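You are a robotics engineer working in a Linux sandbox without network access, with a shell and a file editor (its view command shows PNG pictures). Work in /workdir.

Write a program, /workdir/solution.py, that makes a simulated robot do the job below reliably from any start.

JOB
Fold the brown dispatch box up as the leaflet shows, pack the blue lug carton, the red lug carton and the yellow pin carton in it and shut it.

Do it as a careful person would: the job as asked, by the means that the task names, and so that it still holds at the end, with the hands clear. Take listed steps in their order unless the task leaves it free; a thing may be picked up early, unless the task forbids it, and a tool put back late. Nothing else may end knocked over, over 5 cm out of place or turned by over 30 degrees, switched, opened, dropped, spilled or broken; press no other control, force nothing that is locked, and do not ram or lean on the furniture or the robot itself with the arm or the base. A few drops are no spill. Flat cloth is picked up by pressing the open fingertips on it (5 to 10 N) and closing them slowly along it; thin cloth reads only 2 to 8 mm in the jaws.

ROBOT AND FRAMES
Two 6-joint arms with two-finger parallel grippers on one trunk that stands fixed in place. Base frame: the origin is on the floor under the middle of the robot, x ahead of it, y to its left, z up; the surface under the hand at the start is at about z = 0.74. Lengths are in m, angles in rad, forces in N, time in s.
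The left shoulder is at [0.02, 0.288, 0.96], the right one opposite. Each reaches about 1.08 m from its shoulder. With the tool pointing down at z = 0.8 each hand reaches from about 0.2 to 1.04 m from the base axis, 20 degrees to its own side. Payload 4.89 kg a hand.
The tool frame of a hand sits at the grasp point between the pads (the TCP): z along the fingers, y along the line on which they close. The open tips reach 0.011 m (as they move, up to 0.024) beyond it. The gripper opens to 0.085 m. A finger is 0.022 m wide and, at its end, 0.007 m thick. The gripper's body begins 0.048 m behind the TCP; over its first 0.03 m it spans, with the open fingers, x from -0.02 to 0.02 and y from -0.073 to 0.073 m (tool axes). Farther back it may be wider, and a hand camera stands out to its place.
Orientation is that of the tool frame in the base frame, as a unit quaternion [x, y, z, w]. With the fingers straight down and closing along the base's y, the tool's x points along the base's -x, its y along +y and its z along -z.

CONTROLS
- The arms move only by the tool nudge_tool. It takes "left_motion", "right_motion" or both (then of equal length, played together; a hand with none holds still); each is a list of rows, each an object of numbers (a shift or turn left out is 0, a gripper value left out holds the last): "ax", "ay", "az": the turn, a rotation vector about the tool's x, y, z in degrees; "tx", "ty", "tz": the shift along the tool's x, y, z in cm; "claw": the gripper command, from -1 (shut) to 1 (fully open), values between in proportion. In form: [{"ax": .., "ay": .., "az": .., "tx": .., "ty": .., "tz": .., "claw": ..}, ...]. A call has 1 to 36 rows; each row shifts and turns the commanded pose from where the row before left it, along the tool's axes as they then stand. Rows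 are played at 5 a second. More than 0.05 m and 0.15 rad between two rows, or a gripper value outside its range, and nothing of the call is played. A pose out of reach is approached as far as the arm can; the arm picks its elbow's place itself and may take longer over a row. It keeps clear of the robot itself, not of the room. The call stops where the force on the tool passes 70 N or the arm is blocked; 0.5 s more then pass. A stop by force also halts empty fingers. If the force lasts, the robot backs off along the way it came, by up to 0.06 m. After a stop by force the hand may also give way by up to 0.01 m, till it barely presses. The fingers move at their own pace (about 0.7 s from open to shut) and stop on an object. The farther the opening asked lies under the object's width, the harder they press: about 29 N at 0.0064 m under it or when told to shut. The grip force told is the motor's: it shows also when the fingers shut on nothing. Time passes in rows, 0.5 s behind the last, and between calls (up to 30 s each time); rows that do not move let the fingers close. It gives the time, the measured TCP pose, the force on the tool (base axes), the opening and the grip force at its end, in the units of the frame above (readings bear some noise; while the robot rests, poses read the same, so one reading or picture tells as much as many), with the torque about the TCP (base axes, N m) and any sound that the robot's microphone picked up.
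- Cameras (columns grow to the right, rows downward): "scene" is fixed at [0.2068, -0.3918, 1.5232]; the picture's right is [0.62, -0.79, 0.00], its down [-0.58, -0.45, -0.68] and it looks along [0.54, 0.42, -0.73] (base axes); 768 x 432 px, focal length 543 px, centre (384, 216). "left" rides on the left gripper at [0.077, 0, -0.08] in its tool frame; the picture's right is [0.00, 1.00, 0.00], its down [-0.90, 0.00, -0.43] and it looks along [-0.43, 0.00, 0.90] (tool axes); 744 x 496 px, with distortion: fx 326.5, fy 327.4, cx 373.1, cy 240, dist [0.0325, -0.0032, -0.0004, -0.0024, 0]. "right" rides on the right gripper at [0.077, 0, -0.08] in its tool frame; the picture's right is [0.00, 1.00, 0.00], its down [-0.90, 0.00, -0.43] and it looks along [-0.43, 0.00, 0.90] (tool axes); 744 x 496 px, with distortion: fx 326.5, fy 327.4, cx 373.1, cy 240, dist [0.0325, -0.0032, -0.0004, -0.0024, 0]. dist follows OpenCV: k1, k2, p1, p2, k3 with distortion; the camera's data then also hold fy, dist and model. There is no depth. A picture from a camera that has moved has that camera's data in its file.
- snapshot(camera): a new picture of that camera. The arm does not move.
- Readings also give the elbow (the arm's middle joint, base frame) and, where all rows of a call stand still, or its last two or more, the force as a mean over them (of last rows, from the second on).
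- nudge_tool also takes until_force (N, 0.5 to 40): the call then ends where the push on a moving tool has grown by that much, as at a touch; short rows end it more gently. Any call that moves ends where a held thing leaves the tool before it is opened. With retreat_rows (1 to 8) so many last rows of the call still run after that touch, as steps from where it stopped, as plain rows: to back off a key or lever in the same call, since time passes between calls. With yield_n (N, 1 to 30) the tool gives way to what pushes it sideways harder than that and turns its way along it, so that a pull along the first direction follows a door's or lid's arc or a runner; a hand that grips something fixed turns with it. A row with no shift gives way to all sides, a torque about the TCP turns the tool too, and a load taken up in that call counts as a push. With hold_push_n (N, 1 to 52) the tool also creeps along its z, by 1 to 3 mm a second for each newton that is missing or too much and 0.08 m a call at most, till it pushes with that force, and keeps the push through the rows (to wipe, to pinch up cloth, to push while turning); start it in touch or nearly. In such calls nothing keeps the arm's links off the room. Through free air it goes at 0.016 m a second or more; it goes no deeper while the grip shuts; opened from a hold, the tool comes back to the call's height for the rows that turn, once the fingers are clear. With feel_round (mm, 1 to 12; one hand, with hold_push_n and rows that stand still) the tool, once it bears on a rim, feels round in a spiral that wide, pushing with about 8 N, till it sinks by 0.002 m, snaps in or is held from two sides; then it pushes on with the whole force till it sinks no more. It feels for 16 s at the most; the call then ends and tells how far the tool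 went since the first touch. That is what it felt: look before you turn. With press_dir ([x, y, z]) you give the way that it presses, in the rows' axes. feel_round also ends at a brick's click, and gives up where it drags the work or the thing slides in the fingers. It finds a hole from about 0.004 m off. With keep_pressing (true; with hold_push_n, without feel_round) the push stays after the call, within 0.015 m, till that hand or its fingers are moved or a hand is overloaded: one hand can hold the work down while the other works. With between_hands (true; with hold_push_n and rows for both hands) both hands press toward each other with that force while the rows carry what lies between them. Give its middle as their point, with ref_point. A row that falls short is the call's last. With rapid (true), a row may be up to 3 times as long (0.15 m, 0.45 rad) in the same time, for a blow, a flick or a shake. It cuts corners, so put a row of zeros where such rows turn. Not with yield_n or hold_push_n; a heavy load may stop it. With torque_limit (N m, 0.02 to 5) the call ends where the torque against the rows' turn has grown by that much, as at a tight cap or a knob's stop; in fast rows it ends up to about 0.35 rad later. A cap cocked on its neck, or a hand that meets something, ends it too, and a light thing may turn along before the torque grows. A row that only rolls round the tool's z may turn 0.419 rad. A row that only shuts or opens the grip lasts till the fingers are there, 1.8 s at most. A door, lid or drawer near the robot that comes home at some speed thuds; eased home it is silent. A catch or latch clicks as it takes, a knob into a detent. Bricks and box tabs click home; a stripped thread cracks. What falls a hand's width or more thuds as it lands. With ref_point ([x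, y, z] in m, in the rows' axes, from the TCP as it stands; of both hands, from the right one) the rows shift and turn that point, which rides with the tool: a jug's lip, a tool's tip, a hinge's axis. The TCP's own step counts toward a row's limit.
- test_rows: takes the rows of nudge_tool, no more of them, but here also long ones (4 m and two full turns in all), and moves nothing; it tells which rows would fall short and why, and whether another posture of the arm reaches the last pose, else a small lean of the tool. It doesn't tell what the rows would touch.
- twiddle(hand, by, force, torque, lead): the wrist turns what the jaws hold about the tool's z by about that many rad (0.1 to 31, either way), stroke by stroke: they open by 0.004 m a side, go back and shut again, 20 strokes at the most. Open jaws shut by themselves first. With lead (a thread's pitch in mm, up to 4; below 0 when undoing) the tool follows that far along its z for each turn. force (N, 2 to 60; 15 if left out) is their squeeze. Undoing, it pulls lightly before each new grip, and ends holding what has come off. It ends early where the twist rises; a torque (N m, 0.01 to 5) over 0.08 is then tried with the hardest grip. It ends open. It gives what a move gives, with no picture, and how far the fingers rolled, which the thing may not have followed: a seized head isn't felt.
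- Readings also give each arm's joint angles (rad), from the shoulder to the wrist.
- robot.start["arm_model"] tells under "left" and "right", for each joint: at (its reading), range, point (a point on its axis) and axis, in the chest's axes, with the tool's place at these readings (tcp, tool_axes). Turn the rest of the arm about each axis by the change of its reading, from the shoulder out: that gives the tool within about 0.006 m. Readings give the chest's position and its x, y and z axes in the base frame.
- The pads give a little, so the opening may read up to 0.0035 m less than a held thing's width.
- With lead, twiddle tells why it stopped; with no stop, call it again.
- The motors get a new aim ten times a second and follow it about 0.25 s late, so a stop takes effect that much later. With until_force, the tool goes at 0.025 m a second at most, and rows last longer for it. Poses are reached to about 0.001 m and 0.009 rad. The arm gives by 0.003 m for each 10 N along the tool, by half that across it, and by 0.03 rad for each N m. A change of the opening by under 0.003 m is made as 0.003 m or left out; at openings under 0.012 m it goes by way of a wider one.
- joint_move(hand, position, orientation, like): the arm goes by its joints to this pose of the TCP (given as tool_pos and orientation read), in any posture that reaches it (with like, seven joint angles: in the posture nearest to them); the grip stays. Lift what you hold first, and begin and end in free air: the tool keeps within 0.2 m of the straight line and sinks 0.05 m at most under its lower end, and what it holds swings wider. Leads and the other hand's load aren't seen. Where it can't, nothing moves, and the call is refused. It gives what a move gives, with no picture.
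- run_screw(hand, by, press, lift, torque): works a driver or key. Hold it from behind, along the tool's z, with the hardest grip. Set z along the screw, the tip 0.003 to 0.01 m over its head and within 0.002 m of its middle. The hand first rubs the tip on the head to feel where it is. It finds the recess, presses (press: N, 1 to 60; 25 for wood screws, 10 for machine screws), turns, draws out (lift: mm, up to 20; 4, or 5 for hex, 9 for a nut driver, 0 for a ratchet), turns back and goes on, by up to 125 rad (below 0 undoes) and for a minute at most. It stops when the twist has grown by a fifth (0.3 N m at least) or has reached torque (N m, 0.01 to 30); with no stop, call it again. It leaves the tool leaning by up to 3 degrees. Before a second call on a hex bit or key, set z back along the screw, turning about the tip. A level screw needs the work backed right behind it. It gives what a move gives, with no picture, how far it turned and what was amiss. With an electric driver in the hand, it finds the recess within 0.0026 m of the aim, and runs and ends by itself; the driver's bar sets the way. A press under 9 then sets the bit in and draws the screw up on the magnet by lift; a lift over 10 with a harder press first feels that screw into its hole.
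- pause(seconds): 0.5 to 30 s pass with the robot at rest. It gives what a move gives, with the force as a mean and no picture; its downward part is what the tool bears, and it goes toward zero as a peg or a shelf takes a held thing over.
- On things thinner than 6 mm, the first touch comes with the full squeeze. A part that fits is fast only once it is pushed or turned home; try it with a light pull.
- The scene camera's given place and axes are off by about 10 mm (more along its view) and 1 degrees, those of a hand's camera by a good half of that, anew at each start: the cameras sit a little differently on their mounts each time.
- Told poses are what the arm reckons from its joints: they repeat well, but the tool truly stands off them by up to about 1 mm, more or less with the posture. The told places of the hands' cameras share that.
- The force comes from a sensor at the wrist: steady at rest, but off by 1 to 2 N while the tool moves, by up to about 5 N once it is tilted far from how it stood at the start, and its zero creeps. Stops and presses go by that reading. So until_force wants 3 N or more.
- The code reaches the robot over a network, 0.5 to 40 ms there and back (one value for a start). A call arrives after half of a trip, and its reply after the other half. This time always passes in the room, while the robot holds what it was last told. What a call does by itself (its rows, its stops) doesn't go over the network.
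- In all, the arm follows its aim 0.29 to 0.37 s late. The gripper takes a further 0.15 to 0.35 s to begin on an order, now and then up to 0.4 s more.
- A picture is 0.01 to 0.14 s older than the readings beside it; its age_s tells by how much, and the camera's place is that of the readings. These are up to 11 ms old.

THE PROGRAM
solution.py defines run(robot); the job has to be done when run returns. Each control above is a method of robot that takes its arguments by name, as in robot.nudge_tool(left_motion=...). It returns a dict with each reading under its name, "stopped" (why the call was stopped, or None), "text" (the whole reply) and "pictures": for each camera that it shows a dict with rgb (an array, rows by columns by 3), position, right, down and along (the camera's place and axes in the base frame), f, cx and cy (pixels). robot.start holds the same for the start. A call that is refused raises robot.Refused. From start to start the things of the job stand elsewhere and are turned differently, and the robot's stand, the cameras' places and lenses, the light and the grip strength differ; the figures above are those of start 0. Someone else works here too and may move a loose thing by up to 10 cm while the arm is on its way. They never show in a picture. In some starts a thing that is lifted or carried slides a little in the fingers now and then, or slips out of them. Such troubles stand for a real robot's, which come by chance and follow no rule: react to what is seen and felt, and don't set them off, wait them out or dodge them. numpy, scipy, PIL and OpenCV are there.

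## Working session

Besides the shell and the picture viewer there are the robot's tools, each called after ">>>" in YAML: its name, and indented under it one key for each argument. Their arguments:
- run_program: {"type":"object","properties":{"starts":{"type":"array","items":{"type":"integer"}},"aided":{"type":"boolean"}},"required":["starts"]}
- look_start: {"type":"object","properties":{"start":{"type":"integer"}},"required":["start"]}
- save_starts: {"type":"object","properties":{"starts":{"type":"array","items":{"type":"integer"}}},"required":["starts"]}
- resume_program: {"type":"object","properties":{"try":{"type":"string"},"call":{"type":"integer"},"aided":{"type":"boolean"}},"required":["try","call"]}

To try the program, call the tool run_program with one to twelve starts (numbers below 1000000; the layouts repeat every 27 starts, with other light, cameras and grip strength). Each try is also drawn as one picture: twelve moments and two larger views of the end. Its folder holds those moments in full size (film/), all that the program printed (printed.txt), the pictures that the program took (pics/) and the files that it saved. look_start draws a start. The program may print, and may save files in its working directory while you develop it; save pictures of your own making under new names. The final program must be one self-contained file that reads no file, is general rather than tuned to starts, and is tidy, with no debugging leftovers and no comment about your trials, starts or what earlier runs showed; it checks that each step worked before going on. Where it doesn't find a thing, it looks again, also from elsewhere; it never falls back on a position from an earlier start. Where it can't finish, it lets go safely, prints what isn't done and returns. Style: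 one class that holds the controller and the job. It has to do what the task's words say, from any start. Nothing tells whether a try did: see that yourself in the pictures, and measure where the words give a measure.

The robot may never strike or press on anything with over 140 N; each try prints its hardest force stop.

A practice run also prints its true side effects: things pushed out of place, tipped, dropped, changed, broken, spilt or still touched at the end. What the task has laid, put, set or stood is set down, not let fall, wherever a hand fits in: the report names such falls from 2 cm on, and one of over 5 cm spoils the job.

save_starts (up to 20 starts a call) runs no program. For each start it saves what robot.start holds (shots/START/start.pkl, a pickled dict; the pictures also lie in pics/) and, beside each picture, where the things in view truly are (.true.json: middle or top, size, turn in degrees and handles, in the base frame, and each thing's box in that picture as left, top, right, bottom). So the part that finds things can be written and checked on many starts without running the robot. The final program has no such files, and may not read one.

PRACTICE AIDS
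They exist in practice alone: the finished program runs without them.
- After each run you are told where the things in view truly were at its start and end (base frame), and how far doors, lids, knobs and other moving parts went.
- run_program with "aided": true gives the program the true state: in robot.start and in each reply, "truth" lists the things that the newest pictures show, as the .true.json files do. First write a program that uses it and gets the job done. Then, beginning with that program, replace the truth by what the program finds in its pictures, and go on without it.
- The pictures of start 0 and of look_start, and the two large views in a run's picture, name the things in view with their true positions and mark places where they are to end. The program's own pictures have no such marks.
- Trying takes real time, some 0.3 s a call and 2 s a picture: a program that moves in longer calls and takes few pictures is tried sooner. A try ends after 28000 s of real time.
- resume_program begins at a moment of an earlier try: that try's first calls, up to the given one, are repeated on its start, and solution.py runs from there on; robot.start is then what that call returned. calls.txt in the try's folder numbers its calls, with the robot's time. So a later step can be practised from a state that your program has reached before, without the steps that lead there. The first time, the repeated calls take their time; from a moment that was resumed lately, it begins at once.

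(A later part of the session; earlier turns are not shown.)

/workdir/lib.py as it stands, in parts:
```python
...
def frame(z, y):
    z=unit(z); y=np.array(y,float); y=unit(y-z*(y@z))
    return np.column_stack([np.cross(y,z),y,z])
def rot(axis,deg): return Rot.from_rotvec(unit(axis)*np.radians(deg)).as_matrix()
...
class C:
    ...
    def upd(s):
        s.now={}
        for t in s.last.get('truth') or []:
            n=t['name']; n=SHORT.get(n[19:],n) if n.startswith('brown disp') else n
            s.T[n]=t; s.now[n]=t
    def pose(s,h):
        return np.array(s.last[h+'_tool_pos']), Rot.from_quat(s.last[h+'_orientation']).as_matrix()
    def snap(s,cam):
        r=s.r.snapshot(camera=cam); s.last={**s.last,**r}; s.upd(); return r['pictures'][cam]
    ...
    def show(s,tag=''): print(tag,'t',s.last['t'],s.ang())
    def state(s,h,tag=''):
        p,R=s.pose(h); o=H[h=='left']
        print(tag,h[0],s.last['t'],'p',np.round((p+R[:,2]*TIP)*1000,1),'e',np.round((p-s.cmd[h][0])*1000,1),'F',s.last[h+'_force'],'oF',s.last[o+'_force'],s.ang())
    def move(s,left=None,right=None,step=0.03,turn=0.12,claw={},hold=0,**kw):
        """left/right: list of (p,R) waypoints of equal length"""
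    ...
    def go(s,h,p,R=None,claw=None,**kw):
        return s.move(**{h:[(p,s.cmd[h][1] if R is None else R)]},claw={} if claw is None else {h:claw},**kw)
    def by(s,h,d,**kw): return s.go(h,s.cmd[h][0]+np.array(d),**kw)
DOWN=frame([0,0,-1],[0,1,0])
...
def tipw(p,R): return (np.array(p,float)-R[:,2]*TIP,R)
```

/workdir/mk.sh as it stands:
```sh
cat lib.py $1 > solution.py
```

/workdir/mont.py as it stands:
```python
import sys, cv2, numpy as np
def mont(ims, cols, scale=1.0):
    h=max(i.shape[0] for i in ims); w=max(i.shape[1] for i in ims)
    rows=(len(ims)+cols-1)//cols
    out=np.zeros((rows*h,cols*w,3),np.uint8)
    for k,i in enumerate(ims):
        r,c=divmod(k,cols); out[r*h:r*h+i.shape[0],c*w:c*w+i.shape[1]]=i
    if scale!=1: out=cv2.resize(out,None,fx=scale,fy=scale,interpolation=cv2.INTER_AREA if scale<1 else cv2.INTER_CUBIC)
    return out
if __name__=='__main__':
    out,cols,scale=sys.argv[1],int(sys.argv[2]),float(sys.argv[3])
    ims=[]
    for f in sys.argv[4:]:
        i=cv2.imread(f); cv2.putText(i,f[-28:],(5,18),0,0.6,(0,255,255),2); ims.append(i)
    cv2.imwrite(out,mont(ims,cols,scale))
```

>>> run_program:
  starts: [3]
  aided: true

```text
start 3: the program ran to its end; ended at 110 s after 27 calls; force stops 0; side effects: dispatch is still touched; picture: runs/007_start3/film.png
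truly, at the start (base frame, m): brown dispatch box middle [0.712, -0.073, 0.741], turned -90.0 degrees; blue lug carton middle [0.682, -0.273, 0.752], turned 37.0 degrees; brown dispatch box inside top [0.713, -0.073, 0.743], turned -90.0 degrees; red lug carton middle [0.811, -0.304, 0.752], turned 52.0 degrees; yellow pin carton middle [0.78, 0.176, 0.752], turned -3.0 degrees; brown dispatch box right front ear middle [0.613, -0.193, 0.741], turned to -0.0 degrees (shut 90.0, open 0.0); brown dispatch box right side middle [0.713, -0.193, 0.741], turned to 0.0 degrees (shut 90.0, open 0.0); brown dispatch box left front ear middle [0.612, 0.045, 0.741], turned to -0.0 degrees (shut 90.0, open 0.0); brown dispatch box right back ear middle [0.809, -0.192, 0.741], turned to 0.0 degrees (shut 90.0, open 0.0); brown dispatch box left side middle [0.711, 0.046, 0.741], turned to 0.0 degrees (shut 90.0, open 0.0); brown dispatch box front wall middle [0.615, -0.074, 0.741], turned to -0.0 degrees (shut 90.0, open 0.0); brown dispatch box wall top middle [0.589, -0.074, 0.741], turned to -0.0 degrees (shut 90.0, open 0.0); brown dispatch box inner wall middle [0.564, -0.075, 0.741], turned to -0.0 degrees (shut 90.0, open 0.0); brown dispatch box left back ear middle [0.807, 0.046, 0.741], turned to 0.0 degrees (shut 90.0, open 0.0); brown dispatch box right lid wing middle [0.904, -0.181, 0.741], turned to 0.0 degrees (shut 90.0, open 0.0); brown dispatch box back wall middle [0.808, -0.073, 0.741], turned to -0.0 degrees (shut 90.0, open 0.0)
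truly, at the end (base frame, m): brown dispatch box middle [0.713, -0.072, 0.741], turned -89.0 degrees; brown dispatch box inside top [0.715, -0.072, 0.743], turned -89.0 degrees; yellow pin carton middle [0.78, 0.176, 0.752], turned -3.0 degrees; brown dispatch box left side middle [0.711, 0.047, 0.742], turned to 0.0 degrees (shut 90.0, open 0.0); brown dispatch box right side middle [0.714, -0.191, 0.742], turned to 0.0 degrees (shut 90.0, open 0.0); brown dispatch box left back ear middle [0.808, 0.048, 0.742], turned to 0.0 degrees (shut 90.0, open 0.0); brown dispatch box back wall middle [0.81, -0.071, 0.741], turned to 0.0 degrees (shut 90.0, open 0.0); brown dispatch box front wall middle [0.616, -0.073, 0.742], turned to 0.0 degrees (shut 90.0, open 0.0); brown dispatch box left front ear middle [0.612, 0.046, 0.742], turned to 0.0 degrees (shut 90.0, open 0.0); brown dispatch box right back ear middle [0.81, -0.19, 0.742], turned to 0.0 degrees (shut 90.0, open 0.0); brown dispatch box right front ear middle [0.615, -0.192, 0.742], turned to -0.0 degrees (shut 90.0, open 0.0); brown dispatch box wall top middle [0.59, -0.073, 0.742], turned to -0.0 degrees (shut 90.0, open 0.0); brown dispatch box inner wall middle [0.565, -0.074, 0.742], turned to -0.0 degrees (shut 90.0, open 0.0); brown dispatch box lid middle [0.901, -0.07, 0.742], turned to -0.0 degrees (shut 90.0, open 0.0); brown dispatch box left lid wing middle [0.903, 0.039, 0.742], turned to -0.0 degrees (shut 90.0, open 0.0); brown dispatch box lid flap middle [0.988, -0.069, 0.742], turned to 0.0 degrees (shut 90.0, open 0.0)
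truly, parts that move: brown dispatch box right front ear turns from 90 (shut) to 0 (open) degrees: -0 at the start, -0 to -0 on the way, -0 at the end; brown dispatch box right side turns from 90 (shut) to 0 (open) degrees: 0 at the start, 0 to 0 on the way, 0 at the end; brown dispatch box left front ear turns from 90 (shut) to 0 (open) degrees: -0 at the start, -0 to -0 on the way, 0 at the end; brown dispatch box right back ear turns from 90 (shut) to 0 (open) degrees: 0 at the start, 0 to 0 on the way, 0 at the end; brown dispatch box left side turns from 90 (shut) to 0 (open) degrees: 0 at the start, 0 to 0 on the way, 0 at the end; brown dispatch box front wall turns from 90 (shut) to 0 (open) degrees: -0 at the start, -0 to -0 on the way, 0 at the end; brown dispatch box wall top turns from 90 (shut) to 0 (open) degrees: -0 at the start, -0 to -0 on the way, -0 at the end; brown dispatch box inner wall turns from 90 (shut) to 0 (open) degrees: -0 at the start, -0 to -0 on the way, -0 at the end
```

```bash
cd /workdir; ./lg
```

```text
/workdir/runs/007_start3
  >> ['touch']
 r 7.6 p [ 712.5 -113.1  744.1] e [ 0.1  0.2 -0.8] F [-5.9, -6.9, 24.3] oF [-0.5, -0.1, -0.4]  box[0.712, -0.073, 0.741] -90.0 0
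  >> ['touch']
 l 11.9 p [713.6  87.3 740. ] e [0. 0. 0.] F [1.1, 0.1, 1.6] oF [-5.2, -6.2, 24.2]  box[0.712, -0.073, 0.741] -90.0 0
  >> ['touch']
 l 13.6 p [713.2  84.4 740.1] e [0. 0. 0.] F [-0.6, -0.6, 1.1] oF [-4.9, -6.3, 24.3]  box[0.712, -0.073, 0.741] -90.0 0
25 l 16.5 p [711.5  70.6 756.3] e [-0.5 -0.5 -0.5] F [-0.3, 0.1, -0.6] oF [-5.2, -6.0, 23.7]  box[0.712, -0.073, 0.741] -90.0 0
free l 17.5 p [711.4  83.7 740.2] e [-0.6 -0.2 -0.8] F [-0.2, -0.3, -0.5] oF [-5.0, -6.1, 24.5]  box[0.712, -0.073, 0.741] -90.0 0
60 l 19.8 p [711.3  56.  764.4] e [-0.7 -0.7 -0.6] F [-0.4, 0.7, 0.0] oF [-4.8, -5.6, 23.8]  box[0.712, -0.073, 0.741] -89.0 0
free t 22.0  box[0.712, -0.073, 0.741] -89.0 0
5 s t 27.5  box[0.712, -0.073, 0.741] -89.0 0
90 l 30.6 p [711.3  33.8 764.5] e [-0.7 -0.6 -0.5] F [-0.1, 0.5, -0.9] oF [-3.9, -4.7, 23.7]  box[0.712, -0.073, 0.741] -89.0 0
free t 33.6  box[0.712, -0.073, 0.741] -89.0 0
5 s t 39.1  box[0.712, -0.073, 0.741] -89.0 0
110 l 42.8 p [711.3  22.4 775.4] e [-0.7 -0.6 -0.4] F [0.2, 0.6, -0.5] oF [-2.9, -4.2, 23.7]  box[0.712, -0.072, 0.741] -89.0 0
free t 46.4  box[0.712, -0.072, 0.741] -89.0 0
5 s t 51.9  box[0.713, -0.072, 0.741] -89.0 0
125 l 56.0 p [711.4  13.5 771.3] e [-0.6 -1.  -0.5] F [0.3, 0.3, -0.2] oF [-2.2, -3.2, 23.3]  box[0.713, -0.072, 0.741] -89.0 0
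free t 60.0  box[0.713, -0.072, 0.741] -89.0 0
5 s t 65.5  box[0.713, -0.072, 0.741] -89.0 0
140 l 69.7 p [711.1   6.8 765.7] e [-0.9 -0.5 -0.1] F [0.0, 0.2, 0.0] oF [-2.0, -1.8, 25.1]  box[0.713, -0.072, 0.741] -89.0 0
free t 74.2  box[0.713, -0.072, 0.741] -89.0 0
5 s t 79.7  box[0.713, -0.072, 0.741] -89.0 0
30 s t 110.2  box[0.713, -0.072, 0.741] -89.0 0
```

```bash
cd /workdir; cat > e3.py <<'E'
def run(robot):
    c=C(robot)
    # photo of the left fingers by the right camera
    Rl=frame([0,0,-1],[0,1,0])
    P=np.array([0.62,0.0,0.93])
    c.go('left',P,Rl,claw=-1)
    Rr=frame([0,0.9,-0.43],[1,0,0])@rot([0,0,1],180)
    Rr=frame([0,0.85,-0.52],[1,0,0])
    if Rr[2,0]<0: Rr=Rr@rot([0,0,1],180)
    c.go('right',P+[0,-0.10,0.03],Rr)
    c.snap('right')
    c.go('left',P,frame([0,0,-1],[1,0,0])); c.snap('right')
    c.go('right',[0.6,-0.4,1.0],DOWN)
    Q=np.array([0.66,0.3,0.74])
    for name,ax in (('x',[0,1,0]),('y',[1,0,0])):
        for a in (0,10,20,30,45,55,-10,-20,-30,-45):
            R=(DOWN if name=='y' else frame([0,0,-1],[1,0,0]))
            R=rot([1,0,0],-a)@R
            c.go('left',*tipw(Q+[0,0,0.03],R))
            c.go('left',*tipw(Q+[0,0,-0.01],R),step=0.004,until_force=4)
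            c.by('left',[0,0,-0.002],hold=1)
            c.state('left',f'{name} {a}')
            c.by('left',[0,0,0.03])
E
sh mk.sh e3.py
```

```text
(no output)
```

>>> run_program:
  starts: [3]

```text
start 3: the program ran to its end; ended at 127 s after 86 calls; force stops 0; side effects: none; picture: runs/008_start3/film.png
truly, at the start (base frame, m): brown dispatch box middle [0.712, -0.073, 0.741], turned -90.0 degrees; blue lug carton middle [0.682, -0.273, 0.752], turned 37.0 degrees; brown dispatch box inside top [0.713, -0.073, 0.743], turned -90.0 degrees; red lug carton middle [0.811, -0.304, 0.752], turned 52.0 degrees; yellow pin carton middle [0.78, 0.176, 0.752], turned -3.0 degrees; brown dispatch box right front ear middle [0.613, -0.193, 0.741], turned to -0.0 degrees (shut 90.0, open 0.0); brown dispatch box right side middle [0.713, -0.193, 0.741], turned to 0.0 degrees (shut 90.0, open 0.0); brown dispatch box left front ear middle [0.612, 0.045, 0.741], turned to -0.0 degrees (shut 90.0, open 0.0); brown dispatch box right back ear middle [0.809, -0.192, 0.741], turned to 0.0 degrees (shut 90.0, open 0.0); brown dispatch box left side middle [0.711, 0.046, 0.741], turned to 0.0 degrees (shut 90.0, open 0.0); brown dispatch box front wall middle [0.615, -0.074, 0.741], turned to -0.0 degrees (shut 90.0, open 0.0); brown dispatch box wall top middle [0.589, -0.074, 0.741], turned to -0.0 degrees (shut 90.0, open 0.0); brown dispatch box inner wall middle [0.564, -0.075, 0.741], turned to -0.0 degrees (shut 90.0, open 0.0); brown dispatch box left back ear middle [0.807, 0.046, 0.741], turned to 0.0 degrees (shut 90.0, open 0.0); brown dispatch box right lid wing middle [0.904, -0.181, 0.741], turned to 0.0 degrees (shut 90.0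, open 0.0); brown dispatch box back wall middle [0.808, -0.073, 0.741], turned to -0.0 degrees (shut 90.0, open 0.0)
truly, at the end (base frame, m): brown dispatch box middle [0.712, -0.073, 0.741], turned -90.0 degrees; blue lug carton middle [0.682, -0.273, 0.752], turned 37.0 degrees; brown dispatch box inside top [0.713, -0.073, 0.743], turned -90.0 degrees; red lug carton middle [0.811, -0.304, 0.752], turned 52.0 degrees; yellow pin carton middle [0.78, 0.176, 0.752], turned -3.0 degrees; brown dispatch box left side middle [0.711, 0.046, 0.741], turned to 0.0 degrees (shut 90.0, open 0.0); brown dispatch box left front ear middle [0.612, 0.045, 0.741], turned to -0.0 degrees (shut 90.0, open 0.0); brown dispatch box left back ear middle [0.807, 0.046, 0.741], turned to 0.0 degrees (shut 90.0, open 0.0); brown dispatch box right front ear middle [0.613, -0.193, 0.741], turned to -0.0 degrees (shut 90.0, open 0.0); brown dispatch box left lid wing middle [0.902, 0.037, 0.741], turned to 0.0 degrees (shut 90.0, open 0.0); brown dispatch box right side middle [0.713, -0.193, 0.741], turned to 0.0 degrees (shut 90.0, open 0.0); brown dispatch box front wall middle [0.615, -0.074, 0.741], turned to -0.0 degrees (shut 90.0, open 0.0); brown dispatch box wall top middle [0.589, -0.074, 0.741], turned to -0.0 degrees (shut 90.0, open 0.0); brown dispatch box inner wall middle [0.564, -0.075, 0.741], turned to -0.0 degrees (shut 90.0, open 0.0); brown dispatch box back wall middle [0.808, -0.073, 0.741], turned to -0.0 degrees (shut 90.0, open 0.0); brown dispatch box right back ear middle [0.809, -0.192, 0.741], turned to 0.0 degrees (shut 90.0, open 0.0)
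truly, parts that move: brown dispatch box right front ear turns from 90 (shut) to 0 (open) degrees: -0 at the start, -0 to -0 on the way, -0 at the end; brown dispatch box right side turns from 90 (shut) to 0 (open) degrees: 0 at the start, 0 to 0 on the way, 0 at the end; brown dispatch box left front ear turns from 90 (shut) to 0 (open) degrees: -0 at the start, -0 to -0 on the way, -0 at the end; brown dispatch box right back ear turns from 90 (shut) to 0 (open) degrees: 0 at the start, 0 to 0 on the way, 0 at the end; brown dispatch box left side turns from 90 (shut) to 0 (open) degrees: 0 at the start, 0 to 0 on the way, 0 at the end; brown dispatch box front wall turns from 90 (shut) to 0 (open) degrees: -0 at the start, -0 to -0 on the way, -0 at the end; brown dispatch box wall top turns from 90 (shut) to 0 (open) degrees: -0 at the start, -0 to -0 on the way, -0 at the end; brown dispatch box inner wall turns from 90 (shut) to 0 (open) degrees: -0 at the start, -0 to -0 on the way, -0 at the end
```

```bash
cd /workdir; ./lg | grep -v touch; python3 - <<'E'
import cv2,glob
from mont import mont
d=sorted(glob.glob('runs/*'))[-1]
f=sorted(glob.glob(d+'/pics/*_right.png'))[1:]
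ims=[cv2.rotate(cv2.imread(k),cv2.ROTATE_180) for k in f]
ims=[cv2.LUT(i,(255*(__import__('numpy').arange(256)/255)**0.55).astype('uint8')) for i in ims]
cv2.imwrite('v/a.png',mont(ims[:4],2,1.3))
E
```

```text
/workdir/runs/008_start3
x 0 l 20.1 p [659.9 300.3 739.9] e [-0.1  0.   2. ] F [-1.3, 0.6, 4.8] oF [0.5, 0.7, 0.9] 
x 10 l 25.4 p [659.5 300.6 741.8] e [0. 0. 2.] F [-0.8, -0.2, 5.4] oF [0.6, 0.6, 1.3] 
x 20 l 30.6 p [660.5 300.1 743.9] e [ 0.  -0.1  2. ] F [-0.8, -0.3, 5.1] oF [0.3, 0.1, 0.1] 
x 30 l 35.7 p [658.9 299.8 745.7] e [-0.1  0.   2. ] F [0.0, -0.2, 5.6] oF [0.4, -0.5, 0.8] 
x 45 l 40.9 p [660.6 299.8 747.9] e [-0.1  0.   1.9] F [0.2, 0.8, 5.8] oF [0.5, 0.6, 0.8] 
x 55 l 45.8 p [660.3 300.3 749.2] e [0.  0.1 2. ] F [0.5, 0.1, 6.6] oF [1.2, 0.3, 0.8] 
x -10 l 52.6 p [659.8 299.8 742. ] e [0. 0. 2.] F [-1.2, 0.5, 5.0] oF [0.8, 0.1, 0.7] 
x -20 l 57.8 p [660.4 299.5 743.6] e [0. 0. 2.] F [-1.8, 0.1, 4.8] oF [0.3, 0.2, 1.1] 
x -30 l 62.9 p [659.6 300.1 745.3] e [0.  0.  1.9] F [-1.5, 0.0, 4.8] oF [0.6, 0.0, 0.8] 
x -45 l 68.2 p [660.6 300.1 747.5] e [ 0.  -0.1  1.9] F [-2.3, -0.3, 4.9] oF [0.2, 0.5, 0.7] 
y 0 l 76.2 p [659.1 300.6 739.9] e [0.2 0.1 1.9] F [-2.7, -1.0, 4.7] oF [0.7, 0.3, 0.4] 
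y 10 l 81.7 p [660.7 300.4 740.8] e [-0.1  0.   2. ] F [-0.7, -0.5, 4.7] oF [0.5, -0.1, 0.4] 
y 20 l 86.9 p [660.6 299.2 741.5] e [0.  0.1 2. ] F [-0.6, 0.2, 4.7] oF [0.7, 0.3, 0.5] 
y 30 l 92.2 p [659.5 300.6 742.3] e [0.  0.  1.9] F [-0.3, 0.1, 5.3] oF [0.7, 0.8, 0.6] 
y 45 l 97.5 p [660.3 299.2 743.6] e [0.  0.1 2. ] F [0.8, -0.1, 6.0] oF [1.2, 0.3, 1.3] 
y 55 l 102.6 p [659.9 301.1 745.5] e [-0.1  0.1  1.9] F [0.1, 0.2, 6.2] oF [0.1, 0.6, 0.5] 
y -10 l 109.6 p [660.1 299.3 740.6] e [0.  0.  1.9] F [-1.4, 0.1, 4.2] oF [0.1, -0.2, 0.7] 
y -20 l 114.8 p [659.4 299.6 741.1] e [-0.1  0.   1.9] F [-1.7, -0.3, 4.3] oF [0.4, 0.3, 1.5] 
y -30 l 120.1 p [660.7 300.6 742.1] e [0. 0. 2.] F [-1.9, 0.3, 4.8] oF [0.6, 0.1, 1.1] 
y -45 l 125.6 p [659.6 299.7 743. ] e [ 0.  -0.1  2. ] F [-2.8, 0.0, 5.3] oF [0.2, -0.2, 1.3] 
```

View /workdir/v/a.png

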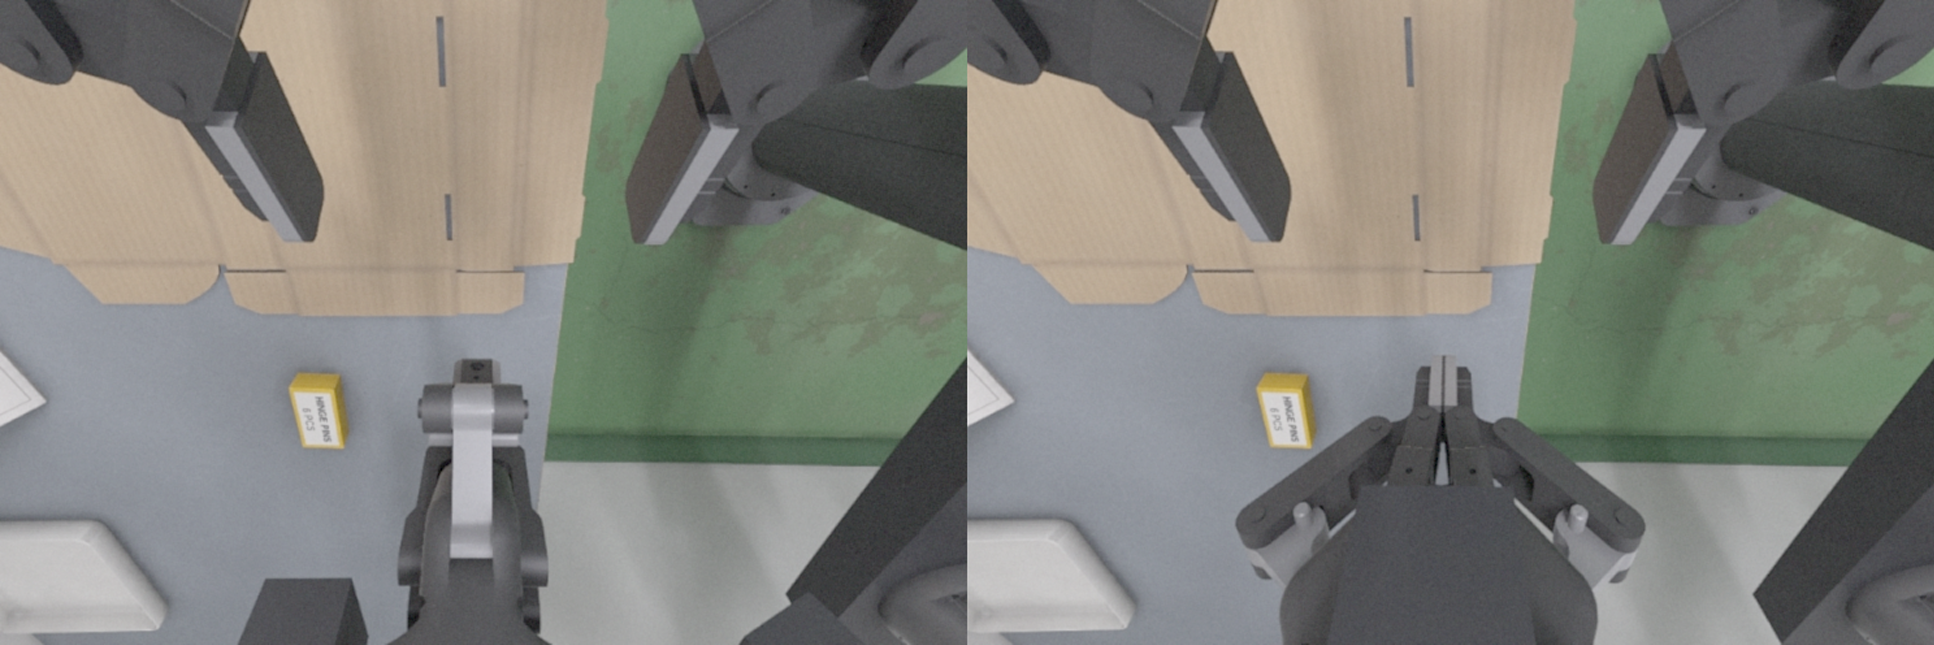

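```bash
cd /workdir; cat > e2.py <<'E'
def run(robot):
    c=C(robot)
    O=np.array([0.712,-0.0735,0.74]); 
    Rr=frame([0,0.2,-0.98],[1,0,0])@rot([0,0,1],180)
    Rl=frame([0,0,-1],[1,0,0])
    c.move(left=[tipw(O+[0,0.17,0.08],Rl)],right=[tipw(O+[0,-0.04,0.03],Rr)],claw={'left':-1,'right':-1})
    c.go('right',*tipw(O+[0,-0.04,0.0],Rr),step=0.004,until_force=4); c.by('right',[0,0,0],hold=5,hold_push_n=25,keep_pressing=True); c.state('right')
    c.go('left',*tipw(O+[0,0.16,0.01],Rl))
    c.go('left',*tipw(O+[0,0.16,-0.01],Rl),step=0.002,until_force=4); c.state('left')
    c.snap('left'); 
    hv=0.0965; L=0.045
    def arc(th,pre,dz=0):
        t=np.radians(th); return tipw(O+[0,hv+0.011+(L-pre)*np.cos(t),(L-pre)*np.sin(t)+dz],Rl)
    for pre,dz,st in ((0.003,0,5),(0.003,0,10),(0.005,0,10),(0.005,-0.001,10),(0.007,0,10)):
        c.move(left=[arc(0,-0.005,0.01),arc(0,-0.005,dz)])
        c.move(left=[arc(0,pre,dz)],step=0.003); c.state('left',f'pre {pre}')
        c.move(left=[arc(a,pre,dz) for a in range(st,21,st)]); c.state('left','20')
        ok=c.now['LS']['now']>10
        c.move(left=[arc(20,-0.01,-0.005),arc(0,-0.005,0.001)]); c.state('left','free')
        if ok: break
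    else: return
    def P(th,r=0.036):
        t=np.radians(th)
        if th<=90: return O+[0,hv+L*np.cos(t)+0.0015*np.sin(t)+0.011-0.001,min(0.0005*th,0.025)]
        return O+[0,hv+r*np.cos(t)+0.0015*np.sin(t)+0.011,0.0015+r*np.sin(t)-0.0015*np.cos(t)]
    for th in (60,90,110,125,140):
        c.move(left=[tipw(P(a),Rl) for a in list(range(10,th,10))+[th]],step=0.008,hold=2); c.state('left',th)
        c.move(left=[tipw(P(a)+[0,0.004,0],Rl) for a in list(range(40,th,15))[::-1]]+[tipw(O+[0,0.16,0.005],Rl)],step=0.008,hold=2); c.show('free')
        c.last=robot.pause(seconds=5); c.upd(); c.show('5 s')
    c.last=robot.pause(seconds=30); c.upd(); c.show('30 s')
    c.snap('left');c.snap('scene')
E
sh mk.sh e2.py
```

```text
(no output)
```

>>> run_program:
  starts: [3]
  aided: true

```text
start 3: the program ran to its end; ended at 114 s after 32 calls; force stops 0; side effects: dispatch is still touched; picture: runs/009_start3/film.png
truly, at the start (base frame, m): brown dispatch box middle [0.712, -0.073, 0.741], turned -90.0 degrees; blue lug carton middle [0.682, -0.273, 0.752], turned 37.0 degrees; brown dispatch box inside top [0.713, -0.073, 0.743], turned -90.0 degrees; red lug carton middle [0.811, -0.304, 0.752], turned 52.0 degrees; yellow pin carton middle [0.78, 0.176, 0.752], turned -3.0 degrees; brown dispatch box right front ear middle [0.613, -0.193, 0.741], turned to -0.0 degrees (shut 90.0, open 0.0); brown dispatch box right side middle [0.713, -0.193, 0.741], turned to 0.0 degrees (shut 90.0, open 0.0); brown dispatch box left front ear middle [0.612, 0.045, 0.741], turned to -0.0 degrees (shut 90.0, open 0.0); brown dispatch box right back ear middle [0.809, -0.192, 0.741], turned to 0.0 degrees (shut 90.0, open 0.0); brown dispatch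 box left side middle [0.711, 0.046, 0.741], turned to 0.0 degrees (shut 90.0, open 0.0); brown dispatch box front wall middle [0.615, -0.074, 0.741], turned to -0.0 degrees (shut 90.0, open 0.0); brown dispatch box wall top middle [0.589, -0.074, 0.741], turned to -0.0 degrees (shut 90.0, open 0.0); brown dispatch box inner wall middle [0.564, -0.075, 0.741], turned to -0.0 degrees (shut 90.0, open 0.0); brown dispatch box left back ear middle [0.807, 0.046, 0.741], turned to 0.0 degrees (shut 90.0, open 0.0); brown dispatch box right lid wing middle [0.904, -0.181, 0.741], turned to 0.0 degrees (shut 90.0, open 0.0); brown dispatch box back wall middle [0.808, -0.073, 0.741], turned to -0.0 degrees (shut 90.0, open 0.0)
truly, at the end (base frame, m): brown dispatch box middle [0.713, -0.071, 0.741], turned -89.0 degrees; brown dispatch box inside top [0.715, -0.071, 0.743], turned -89.0 degrees; yellow pin carton middle [0.78, 0.176, 0.752], turned -3.0 degrees; brown dispatch box left side middle [0.711, 0.048, 0.742], turned to 0.1 degrees (shut 90.0, open 0.0); brown dispatch box right side middle [0.715, -0.19, 0.742], turned to 0.0 degrees (shut 90.0, open 0.0); brown dispatch box left back ear middle [0.808, 0.049, 0.742], turned to 0.0 degrees (shut 90.0, open 0.0); brown dispatch box back wall middle [0.81, -0.07, 0.741], turned to 0.0 degrees (shut 90.0, open 0.0); brown dispatch box front wall middle [0.616, -0.073, 0.742], turned to 0.0 degrees (shut 90.0, open 0.0); brown dispatch box left front ear middle [0.612, 0.046, 0.742], turned to -0.0 degrees (shut 90.0, open 0.0); brown dispatch box right back ear middle [0.811, -0.189, 0.742], turned to 0.0 degrees (shut 90.0, open 0.0); brown dispatch box right front ear middle [0.615, -0.192, 0.742], turned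 to -0.0 degrees (shut 90.0, open 0.0); brown dispatch box wall top middle [0.59, -0.073, 0.742], turned to -0.0 degrees (shut 90.0, open 0.0); brown dispatch box inner wall middle [0.565, -0.073, 0.742], turned to -0.0 degrees (shut 90.0, open 0.0); brown dispatch box lid middle [0.901, -0.069, 0.742], turned to -0.0 degrees (shut 90.0, open 0.0); brown dispatch box left lid wing middle [0.903, 0.04, 0.742], turned to -0.0 degrees (shut 90.0, open 0.0); brown dispatch box lid flap middle [0.988, -0.068, 0.742], turned to 0.0 degrees (shut 90.0, open 0.0)
truly, parts that move: brown dispatch box right front ear turns from 90 (shut) to 0 (open) degrees: -0 at the start, -0 to -0 on the way, -0 at the end; brown dispatch box right side turns from 90 (shut) to 0 (open) degrees: 0 at the start, 0 to 0 on the way, 0 at the end; brown dispatch box left front ear turns from 90 (shut) to 0 (open) degrees: -0 at the start, -0 to -0 on the way, -0 at the end; brown dispatch box right back ear turns from 90 (shut) to 0 (open) degrees: 0 at the start, 0 to 0 on the way, 0 at the end; brown dispatch box left side turns from 90 (shut) to 0 (open) degrees: 0 at the start, 0 to 13.7 on the way, 0.1 at the end; brown dispatch box front wall turns from 90 (shut) to 0 (open) degrees: -0 at the start, -0 to -0 on the way, 0 at the end; brown dispatch box wall top turns from 90 (shut) to 0 (open) degrees: -0 at the start, -0 to -0 on the way, -0 at the end; brown dispatch box inner wall turns from 90 (shut) to 0 (open) degrees: -0 at the start, -0 to -0 on the way, -0 at the end
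```

```bash
cd /workdir; ./lg
```

```text
/workdir/runs/009_start3
  >> ['touch']
 r 7.6 p [ 712.4 -113.1  744.4] e [ 0.1  0.5 -0.6] F [-5.7, -6.7, 23.9] oF [-0.4, 0.0, -0.3]  box[0.712, -0.073, 0.741] -90.0 0
  >> ['touch']
 l 10.9 p [710.8  86.8 740.3] e [0. 0. 0.] F [-0.3, -0.2, -0.1] oF [-5.2, -6.0, 23.5]  box[0.712, -0.073, 0.741] -90.0 0
pre 0.003 l 14.0 p [714.1  79.1 740. ] e [2.1 2.9 0. ] F [-0.8, 5.4, 3.4] oF [-4.8, -6.0, 23.4]  box[0.712, -0.073, 0.741] -90.0 0
20 l 15.5 p [713.3  73.8 752.8] e [ 1.3  0.3 -1.6] F [-0.1, 0.0, -0.5] oF [-4.8, -5.7, 23.4]  box[0.712, -0.073, 0.741] -90.0 0
free l 17.3 p [713.5  84.6 739.9] e [ 1.4  0.6 -1.1] F [-0.2, 0.5, 1.5] oF [-4.6, -5.7, 23.4]  box[0.712, -0.073, 0.741] -90.0 0
pre 0.003 l 19.6 p [713.2  79.  740. ] e [1.1 2.8 0. ] F [-2.8, 9.9, 4.4] oF [-4.2, -5.5, 22.8]  box[0.712, -0.073, 0.741] -90.0 0
20 l 20.6 p [713.4  77.8 750.5] e [ 1.4  4.  -3.9] F [0.8, 8.8, -3.1] oF [-4.5, -5.8, 23.4] LS=14 box[0.712, -0.073, 0.741] -90.0 0
free l 21.7 p [713.   84.4 739.9] e [ 0.9  0.4 -1.1] F [-0.7, 0.2, 1.0] oF [-4.5, -5.8, 23.7]  box[0.712, -0.073, 0.741] -90.0 0
60 l 23.9 p [712.9  56.4 763.7] e [ 0.9 -0.4 -1.3] F [0.2, 0.7, -1.1] oF [-4.1, -5.0, 23.4]  box[0.712, -0.073, 0.741] -89.0 0
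free t 26.1  box[0.712, -0.073, 0.741] -89.0 0
5 s t 31.7  box[0.712, -0.073, 0.741] -89.0 0
90 l 34.7 p [713.3  33.7 763.5] e [ 1.2 -0.8 -1.5] F [-0.1, 0.2, -0.4] oF [-3.4, -4.1, 23.1]  box[0.712, -0.073, 0.741] -89.0 0
free t 37.7  box[0.712, -0.073, 0.741] -89.0 0
5 s t 43.3  box[0.712, -0.072, 0.741] -89.0 0
110 l 46.9 p [713.1  23.  774.2] e [ 1.  -0.1 -1.6] F [-0.4, 0.2, -0.4] oF [-3.5, -5.0, 25.5]  box[0.712, -0.072, 0.741] -89.0 0
free t 50.5  box[0.713, -0.072, 0.741] -89.0 0
5 s t 56.1  box[0.713, -0.072, 0.741] -89.0 0
125 l 60.1 p [713.2  13.8 769.9] e [ 1.1 -0.8 -1.9] F [0.0, 0.2, -0.1] oF [-2.6, -4.1, 25.2]  box[0.713, -0.072, 0.741] -89.0 0
free t 64.1  box[0.713, -0.072, 0.741] -89.0 0
5 s t 69.7  box[0.713, -0.072, 0.741] -89.0 0
140 l 73.9 p [713.2   6.  763.9] e [ 1.1 -1.4 -1.9] F [-0.6, -0.1, 0.0] oF [-1.7, -3.0, 25.2]  box[0.713, -0.072, 0.741] -89.0 0
free t 78.3  box[0.713, -0.072, 0.741] -89.0 0
5 s t 83.8  box[0.713, -0.072, 0.741] -89.0 0
30 s t 114.4  box[0.713, -0.071, 0.741] -89.0 0
```

```bash
cd /workdir; python3 - <<'E'
s=open('lib.py').read()
s=s.replace("    def by(s","    def sync(s,h): s.cmd[h]=s.pose(h)\n    def by(s")
open('lib.py','w').write(s)
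s=open('e2.py').read()
s=s.replace("hold_push_n=25","hold_push_n=35")
s=s.replace("    c.go('left',*tipw(O+[0,0.16,-0.01],Rl),step=0.002,until_force=4); c.state('left')\n","")
s=s.replace("((0.003,0,5),(0.003,0,10),(0.005,0,10),(0.005,-0.001,10),(0.007,0,10))","((0.005,-0.0005,10),(0.005,-0.0005,15),(0.007,-0.0005,15),(0.007,-0.001,22))")
s=s.replace("range(st,21,st)]); c.state('left','20')","range(st,46,st)]); c.state('left','45')")
s=s.replace("ok=c.now['LS']['now']>10\n","a=max(range(st,46,st))\n").replace("[arc(20,-0.01,-0.005),arc(0,-0.005,0.001)]); c.state('left','free')","[arc(a,-0.01,-0.0),arc(20,-0.01,-0.005),arc(0,-0.005,0.001)]); c.state('left','free')").replace("if ok: break","if c.now['LS']['now']>5: break")
open('e2.py','w').write(s)
E
sh mk.sh e2.py
```

```text
(no output)
```

>>> run_program:
  starts: [3]
  aided: true

```text
start 3: the program ran to its end; ended at 118 s after 35 calls; force stops 0; side effects: dispatch is still touched; picture: runs/010_start3/film.png
truly, at the start (base frame, m): brown dispatch box middle [0.712, -0.073, 0.741], turned -90.0 degrees; blue lug carton middle [0.682, -0.273, 0.752], turned 37.0 degrees; brown dispatch box inside top [0.713, -0.073, 0.743], turned -90.0 degrees; red lug carton middle [0.811, -0.304, 0.752], turned 52.0 degrees; yellow pin carton middle [0.78, 0.176, 0.752], turned -3.0 degrees; brown dispatch box right front ear middle [0.613, -0.193, 0.741], turned to -0.0 degrees (shut 90.0, open 0.0); brown dispatch box right side middle [0.713, -0.193, 0.741], turned to 0.0 degrees (shut 90.0, open 0.0); brown dispatch box left front ear middle [0.612, 0.045, 0.741], turned to -0.0 degrees (shut 90.0, open 0.0); brown dispatch box right back ear middle [0.809, -0.192, 0.741], turned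 to 0.0 degrees (shut 90.0, open 0.0); brown dispatch box left side middle [0.711, 0.046, 0.741], turned to 0.0 degrees (shut 90.0, open 0.0); brown dispatch box front wall middle [0.615, -0.074, 0.741], turned to -0.0 degrees (shut 90.0, open 0.0); brown dispatch box wall top middle [0.589, -0.074, 0.741], turned to -0.0 degrees (shut 90.0, open 0.0); brown dispatch box inner wall middle [0.564, -0.075, 0.741], turned to -0.0 degrees (shut 90.0, open 0.0); brown dispatch box left back ear middle [0.807, 0.046, 0.741], turned to 0.0 degrees (shut 90.0, open 0.0); brown dispatch box right lid wing middle [0.904, -0.181, 0.741], turned to 0.0 degrees (shut 90.0, open 0.0); brown dispatch box back wall middle [0.808, -0.073, 0.741], turned to -0.0 degrees (shut 90.0, open 0.0)
truly, at the end (base frame, m): brown dispatch box middle [0.713, -0.071, 0.741], turned -89.0 degrees; brown dispatch box inside top [0.715, -0.071, 0.743], turned -89.0 degrees; yellow pin carton middle [0.78, 0.176, 0.752], turned -3.0 degrees; brown dispatch box left side middle [0.712, 0.033, 0.763], turned to 71.4 degrees (shut 90.0, open 0.0); brown dispatch box right side middle [0.715, -0.19, 0.742], turned to 0.0 degrees (shut 90.0, open 0.0); brown dispatch box back wall middle [0.81, -0.069, 0.741], turned to 0.0 degrees (shut 90.0, open 0.0); brown dispatch box front wall middle [0.617, -0.072, 0.742], turned to 0.0 degrees (shut 90.0, open 0.0); brown dispatch box left back ear middle [0.808, 0.035, 0.763], turned to -1.1 degrees (shut 90.0, open 0.0); brown dispatch box left front ear middle [0.613, 0.032, 0.763], turned to -1.0 degrees (shut 90.0, open 0.0); brown dispatch box right back ear middle [0.811, -0.188, 0.742], turned to 0.0 degrees (shut 90.0, open 0.0); brown dispatch box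 right front ear middle [0.616, -0.191, 0.742], turned to -0.0 degrees (shut 90.0, open 0.0); brown dispatch box wall top middle [0.591, -0.073, 0.742], turned to -0.0 degrees (shut 90.0, open 0.0); brown dispatch box inner wall middle [0.565, -0.073, 0.742], turned to -0.0 degrees (shut 90.0, open 0.0); brown dispatch box lid middle [0.902, -0.068, 0.742], turned to -0.0 degrees (shut 90.0, open 0.0); brown dispatch box left lid wing middle [0.903, 0.041, 0.742], turned to -0.0 degrees (shut 90.0, open 0.0); brown dispatch box lid flap middle [0.989, -0.067, 0.742], turned to 0.0 degrees (shut 90.0, open 0.0)
truly, parts that move: brown dispatch box right front ear turns from 90 (shut) to 0 (open) degrees: -0 at the start, -0 to -0 on the way, -0 at the end; brown dispatch box right side turns from 90 (shut) to 0 (open) degrees: 0 at the start, 0 to 0 on the way, 0 at the end; brown dispatch box left front ear turns from 90 (shut) to 0 (open) degrees: -0 at the start, -4.9 to -0 on the way, -1 at the end; brown dispatch box right back ear turns from 90 (shut) to 0 (open) degrees: 0 at the start, 0 to 0 on the way, 0 at the end; brown dispatch box left side turns from 90 (shut) to 0 (open) degrees: 0 at the start, 0 to 137.1 on the way, 71.4 at the end; brown dispatch box front wall turns from 90 (shut) to 0 (open) degrees: -0 at the start, -0 to -0 on the way, 0 at the end; brown dispatch box wall top turns from 90 (shut) to 0 (open) degrees: -0 at the start, -0 to -0 on the way, -0 at the end; brown dispatch box inner wall turns from 90 (shut) to 0 (open) degrees: -0 at the start, -0 to -0 on the way, -0 at the end
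```

```bash
cd /workdir; ./lg
```

```text
/workdir/runs/010_start3
  >> ['touch']
 r 7.6 p [ 712.3 -113.2  744.2] e [ 0.   0.5 -0.8] F [-7.8, -9.3, 34.7] oF [-0.4, 0.0, -0.3]  box[0.712, -0.073, 0.741] -90.0 0
pre 0.005 l 12.3 p [712.5  78.9 740.2] e [0.5 4.6 0.7] F [0.3, 9.1, 0.9] oF [-6.7, -8.9, 32.3]  box[0.712, -0.073, 0.741] -90.0 0
45 l 13.8 p [711.7  65.4 766.1] e [-0.3  0.7  0.9] F [-0.1, -0.1, -0.7] oF [-6.4, -8.3, 32.0]  box[0.712, -0.073, 0.741] -90.0 0
free l 15.0 p [711.4  84.7 741.5] e [-0.5  0.6  0.5] F [-0.4, 0.1, 0.1] oF [-7.7, -9.3, 34.5]  box[0.712, -0.073, 0.741] -90.0 0
pre 0.005 l 17.5 p [712.5  79.  740.2] e [0.5 4.7 0.7] F [-1.9, 11.2, 1.1] oF [-7.3, -8.8, 34.1]  box[0.712, -0.073, 0.741] -89.0 0
45 l 18.7 p [712.   62.9 768.1] e [0.  0.5 0.3] F [-0.1, 0.4, -0.7] oF [-7.1, -8.8, 34.2]  box[0.712, -0.073, 0.741] -89.0 0
free l 19.9 p [712.2  84.7 741.7] e [0.3 0.6 0.7] F [-0.1, -0.1, 0.0] oF [-7.6, -8.4, 35.0]  box[0.712, -0.073, 0.741] -89.0 0
pre 0.007 l 22.4 p [712.6  79.2 740.1] e [0.6 6.8 0.6] F [-1.0, 14.7, 1.5] oF [-6.4, -8.5, 34.3]  box[0.712, -0.073, 0.741] -89.0 0
45 l 23.6 p [712.7  67.9 770.7] e [0.7 6.6 4.3] F [-2.4, 17.7, 8.7] oF [-6.0, -8.7, 33.5] LS=42 box[0.712, -0.073, 0.741] -89.0 0
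free l 24.9 p [712.   84.7 741.4] e [0.  0.6 0.4] F [-0.1, -0.5, 0.1] oF [-6.6, -8.3, 34.6] LS=16 box[0.712, -0.073, 0.741] -89.0 0
60 l 27.1 p [712.2  59.6 767.5] e [0.2 2.6 2.5] F [-1.3, 7.5, 4.1] oF [-5.9, -8.0, 34.0] LS=57 box[0.712, -0.073, 0.741] -89.0 0
free t 29.3 LS=26 box[0.712, -0.073, 0.741] -89.0 0
5 s t 34.9 LS=26 box[0.713, -0.072, 0.741] -89.0 0
90 l 37.9 p [712.   36.  766.9] e [0.  1.4 1.9] F [0.4, 4.4, 1.0] oF [-4.9, -7.1, 33.7] LS=90 box[0.713, -0.072, 0.741] -89.0 0
free t 40.9 LS=45 box[0.713, -0.072, 0.741] -89.0 0
5 s t 46.5 LS=45 box[0.713, -0.072, 0.741] -89.0 0
110 l 50.1 p [711.7  25.  775.6] e [-0.2  1.7 -0.2] F [-0.3, 4.2, -0.6] oF [-4.3, -6.3, 33.7] LS=109 box[0.713, -0.072, 0.741] -89.0 0
free t 53.7 LS=55 box[0.713, -0.072, 0.741] -89.0 0
5 s t 59.2 LS=55 box[0.713, -0.072, 0.741] -89.0 0
125 l 63.3 p [711.6  16.  771.7] e [-0.3  1.2 -0.1] F [0.6, 3.6, 0.1] oF [-3.3, -5.3, 33.4] LS=125 box[0.713, -0.072, 0.741] -89.0 0
free t 67.3 LS=64 box[0.713, -0.072, 0.741] -89.0 0
5 s t 72.8 LS=64 box[0.713, -0.072, 0.741] -89.0 0
140 l 77.1 p [711.5  10.  767.2] e [-0.4  2.4  1.4] F [-0.8, 6.7, 2.4] oF [-2.4, -4.5, 33.0] LBE=-5 LFE=-5 LS=137 box[0.713, -0.072, 0.741] -89.0 0
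free t 81.5 LBE=-1 LFE=-1 LS=71 box[0.713, -0.071, 0.741] -89.0 0
5 s t 87.0 LBE=-1 LFE=-1 LS=71 box[0.713, -0.071, 0.741] -89.0 0
30 s t 117.6 LBE=-1 LFE=-1 LS=71 box[0.713, -0.071, 0.741] -89.0 0
```

```bash
cd /workdir; tail -5 runs/010_start3/calls.txt; cat > e4.py <<'E'
def run(robot):
    c=C(robot); c.snap('left')
    O=np.array([0.713,-0.0715,0.74]); 
    Rl=frame([0,0,-1],[1,0,0]); hv=0.0965; L=0.045
    def P(th,r=0.036):
        t=np.radians(th)
        if th<=90: return O+[0,hv+L*np.cos(t)+0.0015*np.sin(t)+0.011-0.001,min(0.0005*th,0.025)]
        return O+[0,hv+r*np.cos(t)+0.0015*np.sin(t)+0.011,0.0015+r*np.sin(t)-0.0015*np.cos(t)]
    for th,w in ((130,20),(150,0),(160,0),(170,0),(180,0)):
        c.move(left=[tipw(P(a),Rl) for a in list(range(60,th,10))+[th]],step=0.008,hold=2); c.state('left',th)
        if w: c.last=robot.pause(seconds=w); c.upd(); c.state('left','held')
        c.move(left=[tipw(P(a)+[0,0.004,0.002],Rl) for a in list(range(60,th,15))[::-1]]+[tipw(O+[0,0.16,0.02],Rl)],step=0.008,hold=2); c.show('free')
    c.snap('left');c.snap('scene')
E
sh mk.sh e4.py
```

```text
31 81.5 s nudge_tool
32 87.0 s pause
33 117.6 s pause
34 117.6 s snapshot
35 117.7 s snapshot
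```

>>> resume_program:
  try: "010_start3"
  call: 32
  aided: true

```text
start 3: the program ran to its end; ended at 150 s after 14 calls; force stops 0; side effects: dispatch is still touched; picture: runs/011_start3/film.png
truly, at the start (base frame, m): brown dispatch box middle [0.712, -0.073, 0.741], turned -90.0 degrees; blue lug carton middle [0.682, -0.273, 0.752], turned 37.0 degrees; brown dispatch box inside top [0.713, -0.073, 0.743], turned -90.0 degrees; red lug carton middle [0.811, -0.304, 0.752], turned 52.0 degrees; yellow pin carton middle [0.78, 0.176, 0.752], turned -3.0 degrees; brown dispatch box right front ear middle [0.613, -0.193, 0.741], turned to -0.0 degrees (shut 90.0, open 0.0); brown dispatch box right side middle [0.713, -0.193, 0.741], turned to 0.0 degrees (shut 90.0, open 0.0); brown dispatch box left front ear middle [0.612, 0.045, 0.741], turned to -0.0 degrees (shut 90.0, open 0.0); brown dispatch box right back ear middle [0.809, -0.192, 0.741], turned to 0.0 degrees (shut 90.0, open 0.0); brown dispatch box left side middle [0.711, 0.046, 0.741], turned to 0.0 degrees (shut 90.0, open 0.0); brown dispatch box front wall middle [0.615, -0.074, 0.741], turned to -0.0 degrees (shut 90.0, open 0.0); brown dispatch box wall top middle [0.589, -0.074, 0.741], turned to -0.0 degrees (shut 90.0, open 0.0); brown dispatch box inner wall middle [0.564, -0.075, 0.741], turned to -0.0 degrees (shut 90.0, open 0.0); brown dispatch box left back ear middle [0.807, 0.046, 0.741], turned to 0.0 degrees (shut 90.0, open 0.0); brown dispatch box right lid wing middle [0.904, -0.181, 0.741], turned to 0.0 degrees (shut 90.0, open 0.0); brown dispatch box back wall middle [0.808, -0.073, 0.741], turned to -0.0 degrees (shut 90.0, open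 0.0)
truly, at the end (base frame, m): brown dispatch box middle [0.714, -0.071, 0.741], turned -89.0 degrees; brown dispatch box inside top [0.715, -0.071, 0.743], turned -89.0 degrees; yellow pin carton middle [0.78, 0.176, 0.752], turned -3.0 degrees; brown dispatch box left side middle [0.712, 0.025, 0.764], turned to 91.0 degrees (shut 90.0, open 0.0); brown dispatch box right side middle [0.715, -0.19, 0.742], turned to 0.0 degrees (shut 90.0, open 0.0); brown dispatch box left back ear middle [0.802, 0.042, 0.764], turned to -38.7 degrees (shut 90.0, open 0.0); brown dispatch box left front ear middle [0.619, 0.042, 0.764], turned to -38.7 degrees (shut 90.0, open 0.0); brown dispatch box front wall middle [0.617, -0.072, 0.742], turned to 0.0 degrees (shut 90.0, open 0.0); brown dispatch box back wall middle [0.81, -0.07, 0.741], turned to 0.0 degrees (shut 90.0, open 0.0); brown dispatch box right back ear middle [0.811, -0.189, 0.742], turned to 0.0 degrees (shut 90.0, open 0.0); brown dispatch box right front ear middle [0.616, -0.191, 0.742], turned to -0.0 degrees (shut 90.0, open 0.0); brown dispatch box wall top middle [0.591, -0.073, 0.742], turned to -0.0 degrees (shut 90.0, open 0.0); brown dispatch box inner wall middle [0.565, -0.073, 0.742], turned to -0.0 degrees (shut 90.0, open 0.0); brown dispatch box lid middle [0.902, -0.068, 0.742], turned to -0.0 degrees (shut 90.0, open 0.0); brown dispatch box left lid wing middle [0.903, 0.041, 0.742], turned to -0.0 degrees (shut 90.0, open 0.0); brown dispatch box lid flap middle [0.989, -0.067, 0.742], turned to 0.0 degrees (shut 90.0, open 0.0)
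truly, parts that move: brown dispatch box right front ear turns from 90 (shut) to 0 (open) degrees: -0 at the start, -0 to -0 on the way, -0 at the end; brown dispatch box right side turns from 90 (shut) to 0 (open) degrees: 0 at the start, 0 to 0 on the way, 0 at the end; brown dispatch box left front ear turns from 90 (shut) to 0 (open) degrees: -0 at the start, -78.9 to -0 on the way, -38.7 at the end; brown dispatch box right back ear turns from 90 (shut) to 0 (open) degrees: 0 at the start, 0 to 0 on the way, 0 at the end; brown dispatch box left side turns from 90 (shut) to 0 (open) degrees: 0 at the start, 0 to 161.3 on the way, 91 at the end; brown dispatch box front wall turns from 90 (shut) to 0 (open) degrees: -0 at the start, -0 to -0 on the way, 0 at the end; brown dispatch box wall top turns from 90 (shut) to 0 (open) degrees: -0 at the start, -0 to -0 on the way, -0 at the end; brown dispatch box inner wall turns from 90 (shut) to 0 (open) degrees: -0 at the start, -0 to -0 on the way, -0 at the end
```

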